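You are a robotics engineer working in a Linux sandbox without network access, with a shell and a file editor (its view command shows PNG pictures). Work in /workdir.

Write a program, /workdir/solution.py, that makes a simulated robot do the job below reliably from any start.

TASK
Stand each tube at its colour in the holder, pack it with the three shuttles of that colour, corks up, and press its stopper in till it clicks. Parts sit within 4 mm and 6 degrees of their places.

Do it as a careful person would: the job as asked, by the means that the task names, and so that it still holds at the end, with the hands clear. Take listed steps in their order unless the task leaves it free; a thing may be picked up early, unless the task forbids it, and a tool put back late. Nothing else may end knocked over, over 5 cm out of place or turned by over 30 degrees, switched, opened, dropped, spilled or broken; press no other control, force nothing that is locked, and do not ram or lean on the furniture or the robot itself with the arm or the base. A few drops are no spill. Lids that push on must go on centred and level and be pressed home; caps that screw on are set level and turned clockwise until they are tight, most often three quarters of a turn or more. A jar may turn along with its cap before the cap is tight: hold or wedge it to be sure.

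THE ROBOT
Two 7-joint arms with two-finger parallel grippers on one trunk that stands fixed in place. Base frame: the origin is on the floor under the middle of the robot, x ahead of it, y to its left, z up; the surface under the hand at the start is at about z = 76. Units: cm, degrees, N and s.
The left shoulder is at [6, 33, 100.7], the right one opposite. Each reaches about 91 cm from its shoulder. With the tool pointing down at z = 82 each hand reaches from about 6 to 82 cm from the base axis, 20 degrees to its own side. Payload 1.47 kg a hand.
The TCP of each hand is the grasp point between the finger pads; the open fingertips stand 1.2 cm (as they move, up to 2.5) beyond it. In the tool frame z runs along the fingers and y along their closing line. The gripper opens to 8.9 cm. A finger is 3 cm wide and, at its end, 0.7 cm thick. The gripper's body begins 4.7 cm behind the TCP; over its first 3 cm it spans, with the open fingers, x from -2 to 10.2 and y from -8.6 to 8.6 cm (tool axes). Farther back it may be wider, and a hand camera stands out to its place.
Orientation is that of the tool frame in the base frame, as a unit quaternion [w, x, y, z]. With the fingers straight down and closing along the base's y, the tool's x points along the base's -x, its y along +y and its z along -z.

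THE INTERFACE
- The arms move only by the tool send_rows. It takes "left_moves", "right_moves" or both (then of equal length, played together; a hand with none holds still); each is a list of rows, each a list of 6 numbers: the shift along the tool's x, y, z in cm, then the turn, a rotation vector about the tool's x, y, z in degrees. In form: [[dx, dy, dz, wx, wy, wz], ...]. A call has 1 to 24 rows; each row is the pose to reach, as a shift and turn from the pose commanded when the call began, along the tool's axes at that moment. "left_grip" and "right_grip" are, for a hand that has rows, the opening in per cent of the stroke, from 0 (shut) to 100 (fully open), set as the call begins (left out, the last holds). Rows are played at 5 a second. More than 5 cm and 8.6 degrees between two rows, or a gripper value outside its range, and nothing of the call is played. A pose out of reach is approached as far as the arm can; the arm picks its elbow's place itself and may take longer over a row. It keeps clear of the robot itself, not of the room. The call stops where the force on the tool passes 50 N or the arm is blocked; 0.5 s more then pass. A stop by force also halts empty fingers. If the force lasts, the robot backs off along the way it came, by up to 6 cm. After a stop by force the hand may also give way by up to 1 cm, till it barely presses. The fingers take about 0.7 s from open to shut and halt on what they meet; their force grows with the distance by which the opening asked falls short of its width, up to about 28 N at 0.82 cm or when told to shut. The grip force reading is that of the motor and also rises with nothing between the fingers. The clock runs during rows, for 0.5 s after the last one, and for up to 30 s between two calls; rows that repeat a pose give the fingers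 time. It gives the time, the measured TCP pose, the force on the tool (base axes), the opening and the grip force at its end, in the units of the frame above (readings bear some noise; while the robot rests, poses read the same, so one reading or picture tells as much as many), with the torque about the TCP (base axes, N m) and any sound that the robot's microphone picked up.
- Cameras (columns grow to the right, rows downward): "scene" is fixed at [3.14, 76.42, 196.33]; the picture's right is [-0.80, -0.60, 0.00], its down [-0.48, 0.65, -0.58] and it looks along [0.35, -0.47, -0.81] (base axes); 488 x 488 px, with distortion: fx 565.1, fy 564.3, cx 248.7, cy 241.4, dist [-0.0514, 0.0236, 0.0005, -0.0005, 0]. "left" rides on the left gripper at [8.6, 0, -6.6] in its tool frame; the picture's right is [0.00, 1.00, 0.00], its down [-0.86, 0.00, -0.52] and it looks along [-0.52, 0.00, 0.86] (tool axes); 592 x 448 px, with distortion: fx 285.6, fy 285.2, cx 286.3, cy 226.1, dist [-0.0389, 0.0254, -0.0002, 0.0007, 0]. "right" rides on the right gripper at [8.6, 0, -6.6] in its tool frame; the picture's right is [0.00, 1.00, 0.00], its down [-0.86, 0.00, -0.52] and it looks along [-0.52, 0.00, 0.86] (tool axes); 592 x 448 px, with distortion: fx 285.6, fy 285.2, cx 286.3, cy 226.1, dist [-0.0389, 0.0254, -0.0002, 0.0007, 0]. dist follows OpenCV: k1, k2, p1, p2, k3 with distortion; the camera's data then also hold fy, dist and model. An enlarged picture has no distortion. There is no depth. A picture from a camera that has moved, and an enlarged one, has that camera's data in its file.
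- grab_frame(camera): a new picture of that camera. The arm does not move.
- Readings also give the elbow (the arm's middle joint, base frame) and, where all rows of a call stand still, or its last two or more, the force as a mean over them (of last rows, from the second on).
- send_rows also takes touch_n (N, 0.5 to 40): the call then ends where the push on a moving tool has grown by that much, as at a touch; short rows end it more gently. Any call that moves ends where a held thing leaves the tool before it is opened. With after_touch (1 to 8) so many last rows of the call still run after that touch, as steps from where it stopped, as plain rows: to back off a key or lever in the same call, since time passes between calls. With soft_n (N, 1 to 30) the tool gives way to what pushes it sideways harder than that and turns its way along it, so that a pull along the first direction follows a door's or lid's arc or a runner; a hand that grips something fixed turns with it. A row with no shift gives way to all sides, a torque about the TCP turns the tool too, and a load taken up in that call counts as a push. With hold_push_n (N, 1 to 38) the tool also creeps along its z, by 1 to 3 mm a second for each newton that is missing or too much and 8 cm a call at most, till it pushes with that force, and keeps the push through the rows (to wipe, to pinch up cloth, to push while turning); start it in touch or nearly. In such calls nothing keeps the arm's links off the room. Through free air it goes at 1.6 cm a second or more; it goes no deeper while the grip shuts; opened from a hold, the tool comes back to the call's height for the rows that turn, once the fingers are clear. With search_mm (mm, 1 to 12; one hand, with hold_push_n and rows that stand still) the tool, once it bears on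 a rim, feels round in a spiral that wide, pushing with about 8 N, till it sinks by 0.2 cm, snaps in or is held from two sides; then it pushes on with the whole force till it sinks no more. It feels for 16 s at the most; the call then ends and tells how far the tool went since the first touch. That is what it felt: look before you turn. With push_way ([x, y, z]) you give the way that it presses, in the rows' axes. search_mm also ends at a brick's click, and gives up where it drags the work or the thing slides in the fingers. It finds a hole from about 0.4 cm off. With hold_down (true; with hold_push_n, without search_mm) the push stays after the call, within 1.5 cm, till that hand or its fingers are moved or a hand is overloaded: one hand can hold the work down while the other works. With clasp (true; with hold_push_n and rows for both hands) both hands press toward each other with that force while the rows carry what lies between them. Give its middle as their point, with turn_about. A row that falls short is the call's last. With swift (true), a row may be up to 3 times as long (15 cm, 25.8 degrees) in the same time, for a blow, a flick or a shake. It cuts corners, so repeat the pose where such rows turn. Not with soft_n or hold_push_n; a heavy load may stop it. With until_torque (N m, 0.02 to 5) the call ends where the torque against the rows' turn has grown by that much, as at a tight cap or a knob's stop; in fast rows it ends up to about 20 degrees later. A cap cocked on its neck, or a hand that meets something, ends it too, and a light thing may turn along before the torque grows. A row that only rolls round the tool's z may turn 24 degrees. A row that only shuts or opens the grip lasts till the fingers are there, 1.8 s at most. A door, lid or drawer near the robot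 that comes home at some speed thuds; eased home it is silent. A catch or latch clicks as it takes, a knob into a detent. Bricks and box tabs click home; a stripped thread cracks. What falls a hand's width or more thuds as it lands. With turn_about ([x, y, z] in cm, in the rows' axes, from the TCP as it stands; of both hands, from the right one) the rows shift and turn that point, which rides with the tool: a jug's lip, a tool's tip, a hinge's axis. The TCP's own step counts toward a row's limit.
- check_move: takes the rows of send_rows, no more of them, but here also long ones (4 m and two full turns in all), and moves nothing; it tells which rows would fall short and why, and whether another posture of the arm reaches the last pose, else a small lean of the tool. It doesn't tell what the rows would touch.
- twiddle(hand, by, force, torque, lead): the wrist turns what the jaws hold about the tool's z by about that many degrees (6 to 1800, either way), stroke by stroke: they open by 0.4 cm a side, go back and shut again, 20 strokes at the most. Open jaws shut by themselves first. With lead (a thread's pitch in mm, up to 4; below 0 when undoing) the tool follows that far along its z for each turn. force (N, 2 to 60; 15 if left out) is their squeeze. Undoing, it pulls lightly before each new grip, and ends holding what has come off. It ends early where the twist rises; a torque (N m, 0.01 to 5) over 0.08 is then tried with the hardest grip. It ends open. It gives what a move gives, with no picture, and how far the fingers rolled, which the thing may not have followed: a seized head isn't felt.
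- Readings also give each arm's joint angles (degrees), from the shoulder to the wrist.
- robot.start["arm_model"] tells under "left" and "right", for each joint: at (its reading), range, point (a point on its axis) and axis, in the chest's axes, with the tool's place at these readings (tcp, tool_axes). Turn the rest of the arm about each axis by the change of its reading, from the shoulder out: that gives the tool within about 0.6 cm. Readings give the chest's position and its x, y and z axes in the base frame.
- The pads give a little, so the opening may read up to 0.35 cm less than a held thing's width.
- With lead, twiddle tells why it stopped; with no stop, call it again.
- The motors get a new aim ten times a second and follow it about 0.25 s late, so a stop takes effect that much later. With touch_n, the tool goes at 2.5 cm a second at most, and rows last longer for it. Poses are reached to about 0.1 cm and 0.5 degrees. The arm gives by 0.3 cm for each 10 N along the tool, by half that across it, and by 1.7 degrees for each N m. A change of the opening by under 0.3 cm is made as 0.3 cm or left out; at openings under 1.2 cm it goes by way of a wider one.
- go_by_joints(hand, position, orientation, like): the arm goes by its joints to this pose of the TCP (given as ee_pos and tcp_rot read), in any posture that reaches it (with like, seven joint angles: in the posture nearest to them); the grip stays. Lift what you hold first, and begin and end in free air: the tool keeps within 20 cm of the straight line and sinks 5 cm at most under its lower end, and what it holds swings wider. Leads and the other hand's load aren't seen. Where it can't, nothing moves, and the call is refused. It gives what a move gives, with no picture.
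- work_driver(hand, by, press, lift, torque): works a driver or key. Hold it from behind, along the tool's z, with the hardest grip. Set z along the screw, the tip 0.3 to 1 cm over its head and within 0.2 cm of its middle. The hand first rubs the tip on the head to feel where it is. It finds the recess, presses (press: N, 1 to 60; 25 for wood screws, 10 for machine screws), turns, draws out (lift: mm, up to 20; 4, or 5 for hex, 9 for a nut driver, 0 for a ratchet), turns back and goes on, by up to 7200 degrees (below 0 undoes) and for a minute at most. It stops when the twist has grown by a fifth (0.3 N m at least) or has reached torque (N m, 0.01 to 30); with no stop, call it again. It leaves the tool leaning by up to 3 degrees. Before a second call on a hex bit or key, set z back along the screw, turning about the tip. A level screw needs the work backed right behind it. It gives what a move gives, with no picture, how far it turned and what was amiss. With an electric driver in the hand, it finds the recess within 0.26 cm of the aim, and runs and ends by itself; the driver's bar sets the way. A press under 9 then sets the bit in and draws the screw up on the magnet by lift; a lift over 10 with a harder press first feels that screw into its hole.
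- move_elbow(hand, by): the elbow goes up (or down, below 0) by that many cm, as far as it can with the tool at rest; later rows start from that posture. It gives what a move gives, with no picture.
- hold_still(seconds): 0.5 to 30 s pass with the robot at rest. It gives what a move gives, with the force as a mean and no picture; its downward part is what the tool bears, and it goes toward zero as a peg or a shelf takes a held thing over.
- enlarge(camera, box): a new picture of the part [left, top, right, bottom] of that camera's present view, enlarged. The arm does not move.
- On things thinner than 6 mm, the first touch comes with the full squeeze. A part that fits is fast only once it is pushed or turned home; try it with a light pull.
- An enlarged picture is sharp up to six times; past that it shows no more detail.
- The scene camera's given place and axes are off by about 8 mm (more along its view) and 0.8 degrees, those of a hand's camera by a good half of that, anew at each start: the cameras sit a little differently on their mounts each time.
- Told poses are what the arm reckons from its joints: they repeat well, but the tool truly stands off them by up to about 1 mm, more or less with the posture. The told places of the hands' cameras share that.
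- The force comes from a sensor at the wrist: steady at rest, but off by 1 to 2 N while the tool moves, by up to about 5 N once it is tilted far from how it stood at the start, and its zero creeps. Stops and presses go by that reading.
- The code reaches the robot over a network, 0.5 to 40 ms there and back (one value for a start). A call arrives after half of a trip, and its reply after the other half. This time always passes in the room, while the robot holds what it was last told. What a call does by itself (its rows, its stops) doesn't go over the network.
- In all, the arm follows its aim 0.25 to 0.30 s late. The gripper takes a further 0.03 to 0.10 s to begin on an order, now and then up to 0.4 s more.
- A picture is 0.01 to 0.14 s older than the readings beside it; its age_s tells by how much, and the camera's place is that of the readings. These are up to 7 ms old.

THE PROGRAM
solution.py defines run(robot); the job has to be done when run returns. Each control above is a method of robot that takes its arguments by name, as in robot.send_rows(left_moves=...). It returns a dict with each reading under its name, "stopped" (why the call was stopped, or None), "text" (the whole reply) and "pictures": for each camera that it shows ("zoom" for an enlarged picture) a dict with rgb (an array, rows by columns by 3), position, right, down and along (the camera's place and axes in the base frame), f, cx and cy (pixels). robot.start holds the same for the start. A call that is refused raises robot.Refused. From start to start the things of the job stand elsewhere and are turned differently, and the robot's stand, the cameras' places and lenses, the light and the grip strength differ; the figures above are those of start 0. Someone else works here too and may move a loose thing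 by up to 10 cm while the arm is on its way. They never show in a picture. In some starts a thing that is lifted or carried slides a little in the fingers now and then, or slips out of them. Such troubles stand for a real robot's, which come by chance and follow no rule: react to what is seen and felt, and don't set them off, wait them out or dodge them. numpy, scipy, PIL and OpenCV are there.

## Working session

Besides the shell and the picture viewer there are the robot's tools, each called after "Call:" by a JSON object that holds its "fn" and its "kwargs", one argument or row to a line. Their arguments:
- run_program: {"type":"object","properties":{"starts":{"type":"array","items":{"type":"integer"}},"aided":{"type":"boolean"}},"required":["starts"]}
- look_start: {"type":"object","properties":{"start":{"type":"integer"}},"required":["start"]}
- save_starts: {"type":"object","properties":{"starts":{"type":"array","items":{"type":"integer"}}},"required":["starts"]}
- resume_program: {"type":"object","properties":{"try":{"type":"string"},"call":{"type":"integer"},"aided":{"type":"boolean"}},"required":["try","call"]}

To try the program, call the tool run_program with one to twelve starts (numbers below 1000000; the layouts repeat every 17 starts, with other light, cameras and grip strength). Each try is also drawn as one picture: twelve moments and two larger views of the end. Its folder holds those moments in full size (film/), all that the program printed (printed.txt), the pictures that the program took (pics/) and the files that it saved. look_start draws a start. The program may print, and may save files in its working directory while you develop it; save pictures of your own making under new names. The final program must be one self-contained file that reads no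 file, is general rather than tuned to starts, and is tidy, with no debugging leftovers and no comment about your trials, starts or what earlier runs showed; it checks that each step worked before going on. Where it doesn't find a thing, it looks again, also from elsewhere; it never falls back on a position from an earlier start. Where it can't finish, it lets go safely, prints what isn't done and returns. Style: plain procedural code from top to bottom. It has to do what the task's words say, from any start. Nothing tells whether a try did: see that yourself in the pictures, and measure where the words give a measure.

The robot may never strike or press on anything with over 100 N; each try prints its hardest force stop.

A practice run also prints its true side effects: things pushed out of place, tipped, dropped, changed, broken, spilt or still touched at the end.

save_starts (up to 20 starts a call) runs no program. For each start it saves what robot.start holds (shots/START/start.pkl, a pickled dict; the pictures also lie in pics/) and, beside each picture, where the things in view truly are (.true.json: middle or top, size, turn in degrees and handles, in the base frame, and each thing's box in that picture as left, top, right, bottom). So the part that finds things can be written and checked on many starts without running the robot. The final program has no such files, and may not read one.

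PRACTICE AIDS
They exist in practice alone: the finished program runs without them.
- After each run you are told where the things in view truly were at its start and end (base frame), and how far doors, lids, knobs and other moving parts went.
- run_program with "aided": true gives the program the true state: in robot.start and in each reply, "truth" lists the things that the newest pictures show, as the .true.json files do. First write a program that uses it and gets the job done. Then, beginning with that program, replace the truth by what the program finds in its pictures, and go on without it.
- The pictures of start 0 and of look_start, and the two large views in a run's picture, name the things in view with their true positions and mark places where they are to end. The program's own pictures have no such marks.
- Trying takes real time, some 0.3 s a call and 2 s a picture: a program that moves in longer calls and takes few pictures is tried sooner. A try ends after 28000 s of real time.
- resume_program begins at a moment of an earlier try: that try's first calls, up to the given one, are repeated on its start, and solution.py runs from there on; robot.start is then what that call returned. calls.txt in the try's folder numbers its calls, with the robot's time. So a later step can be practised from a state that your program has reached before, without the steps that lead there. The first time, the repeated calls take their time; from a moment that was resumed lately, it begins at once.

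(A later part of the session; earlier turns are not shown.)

View /workdir/view/in042.png

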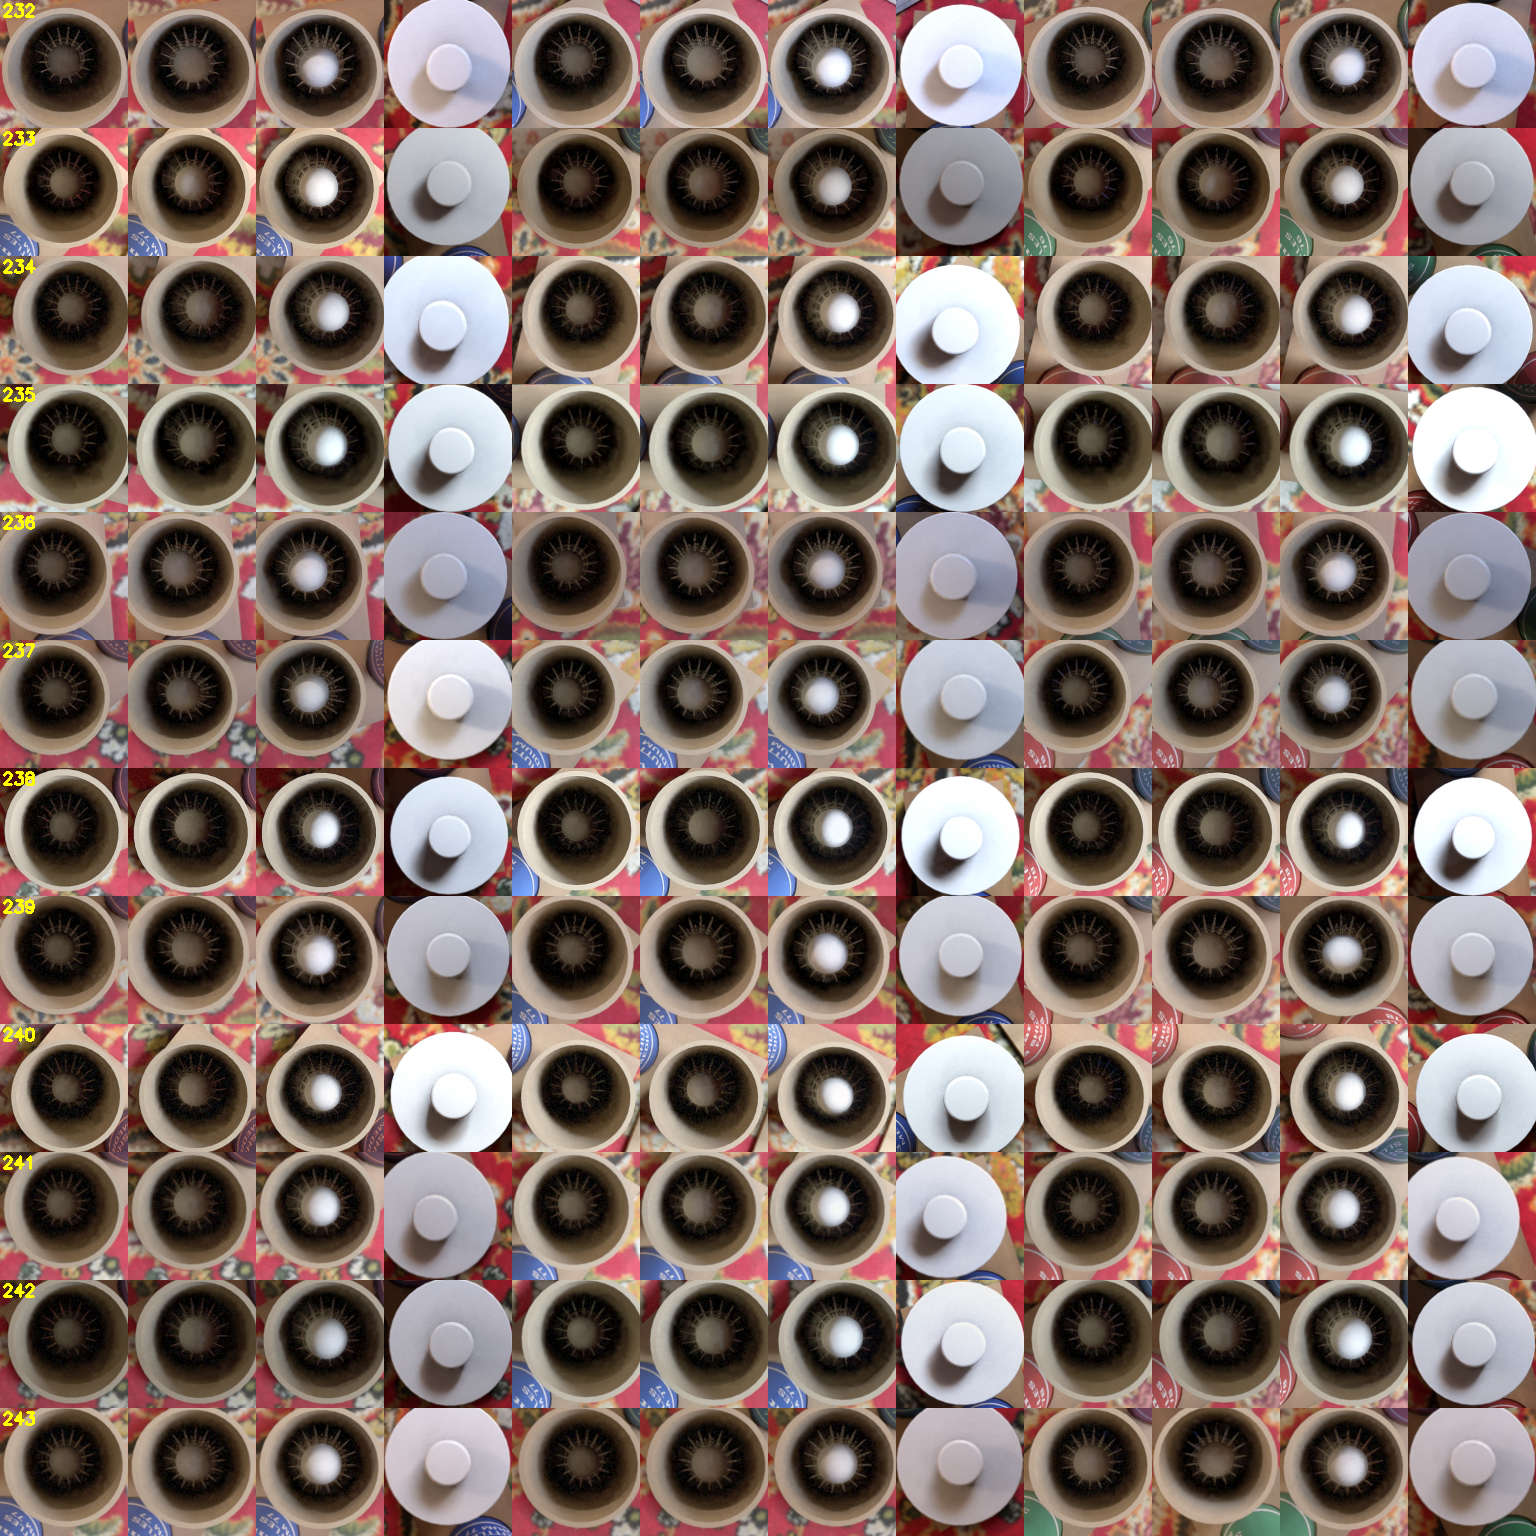

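View /workdir/view/band042b.png

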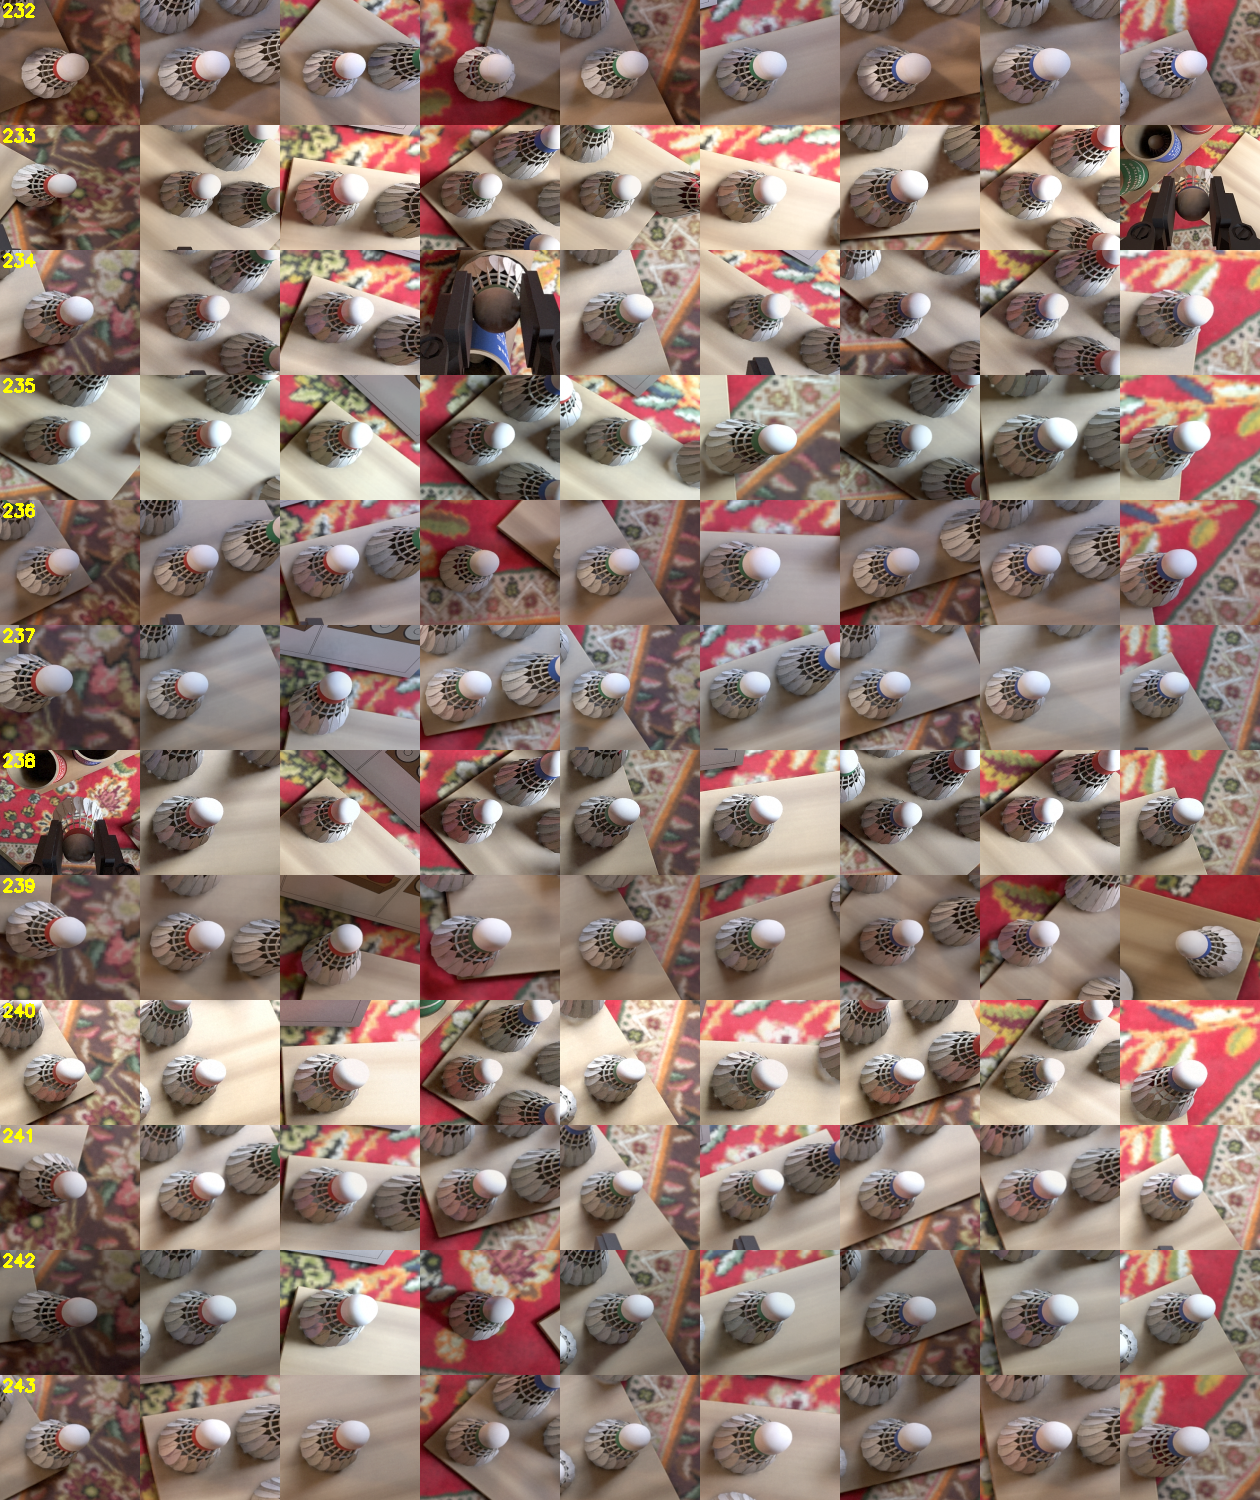

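View /workdir/view/end042.png

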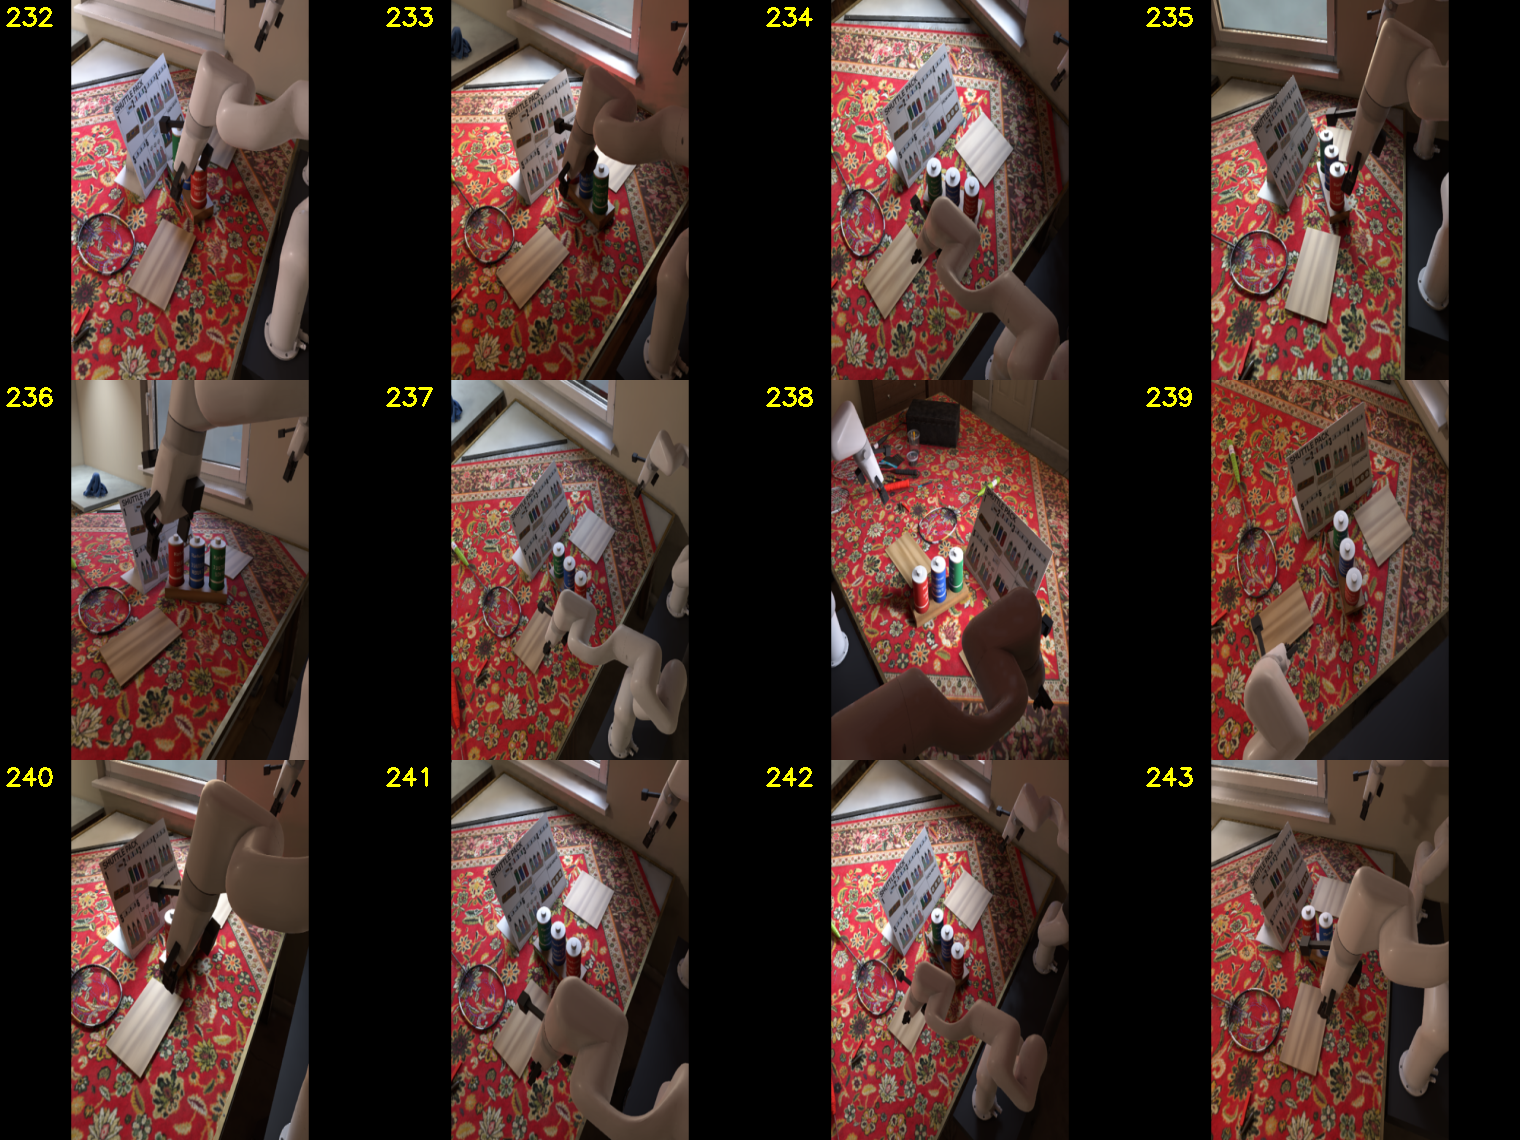

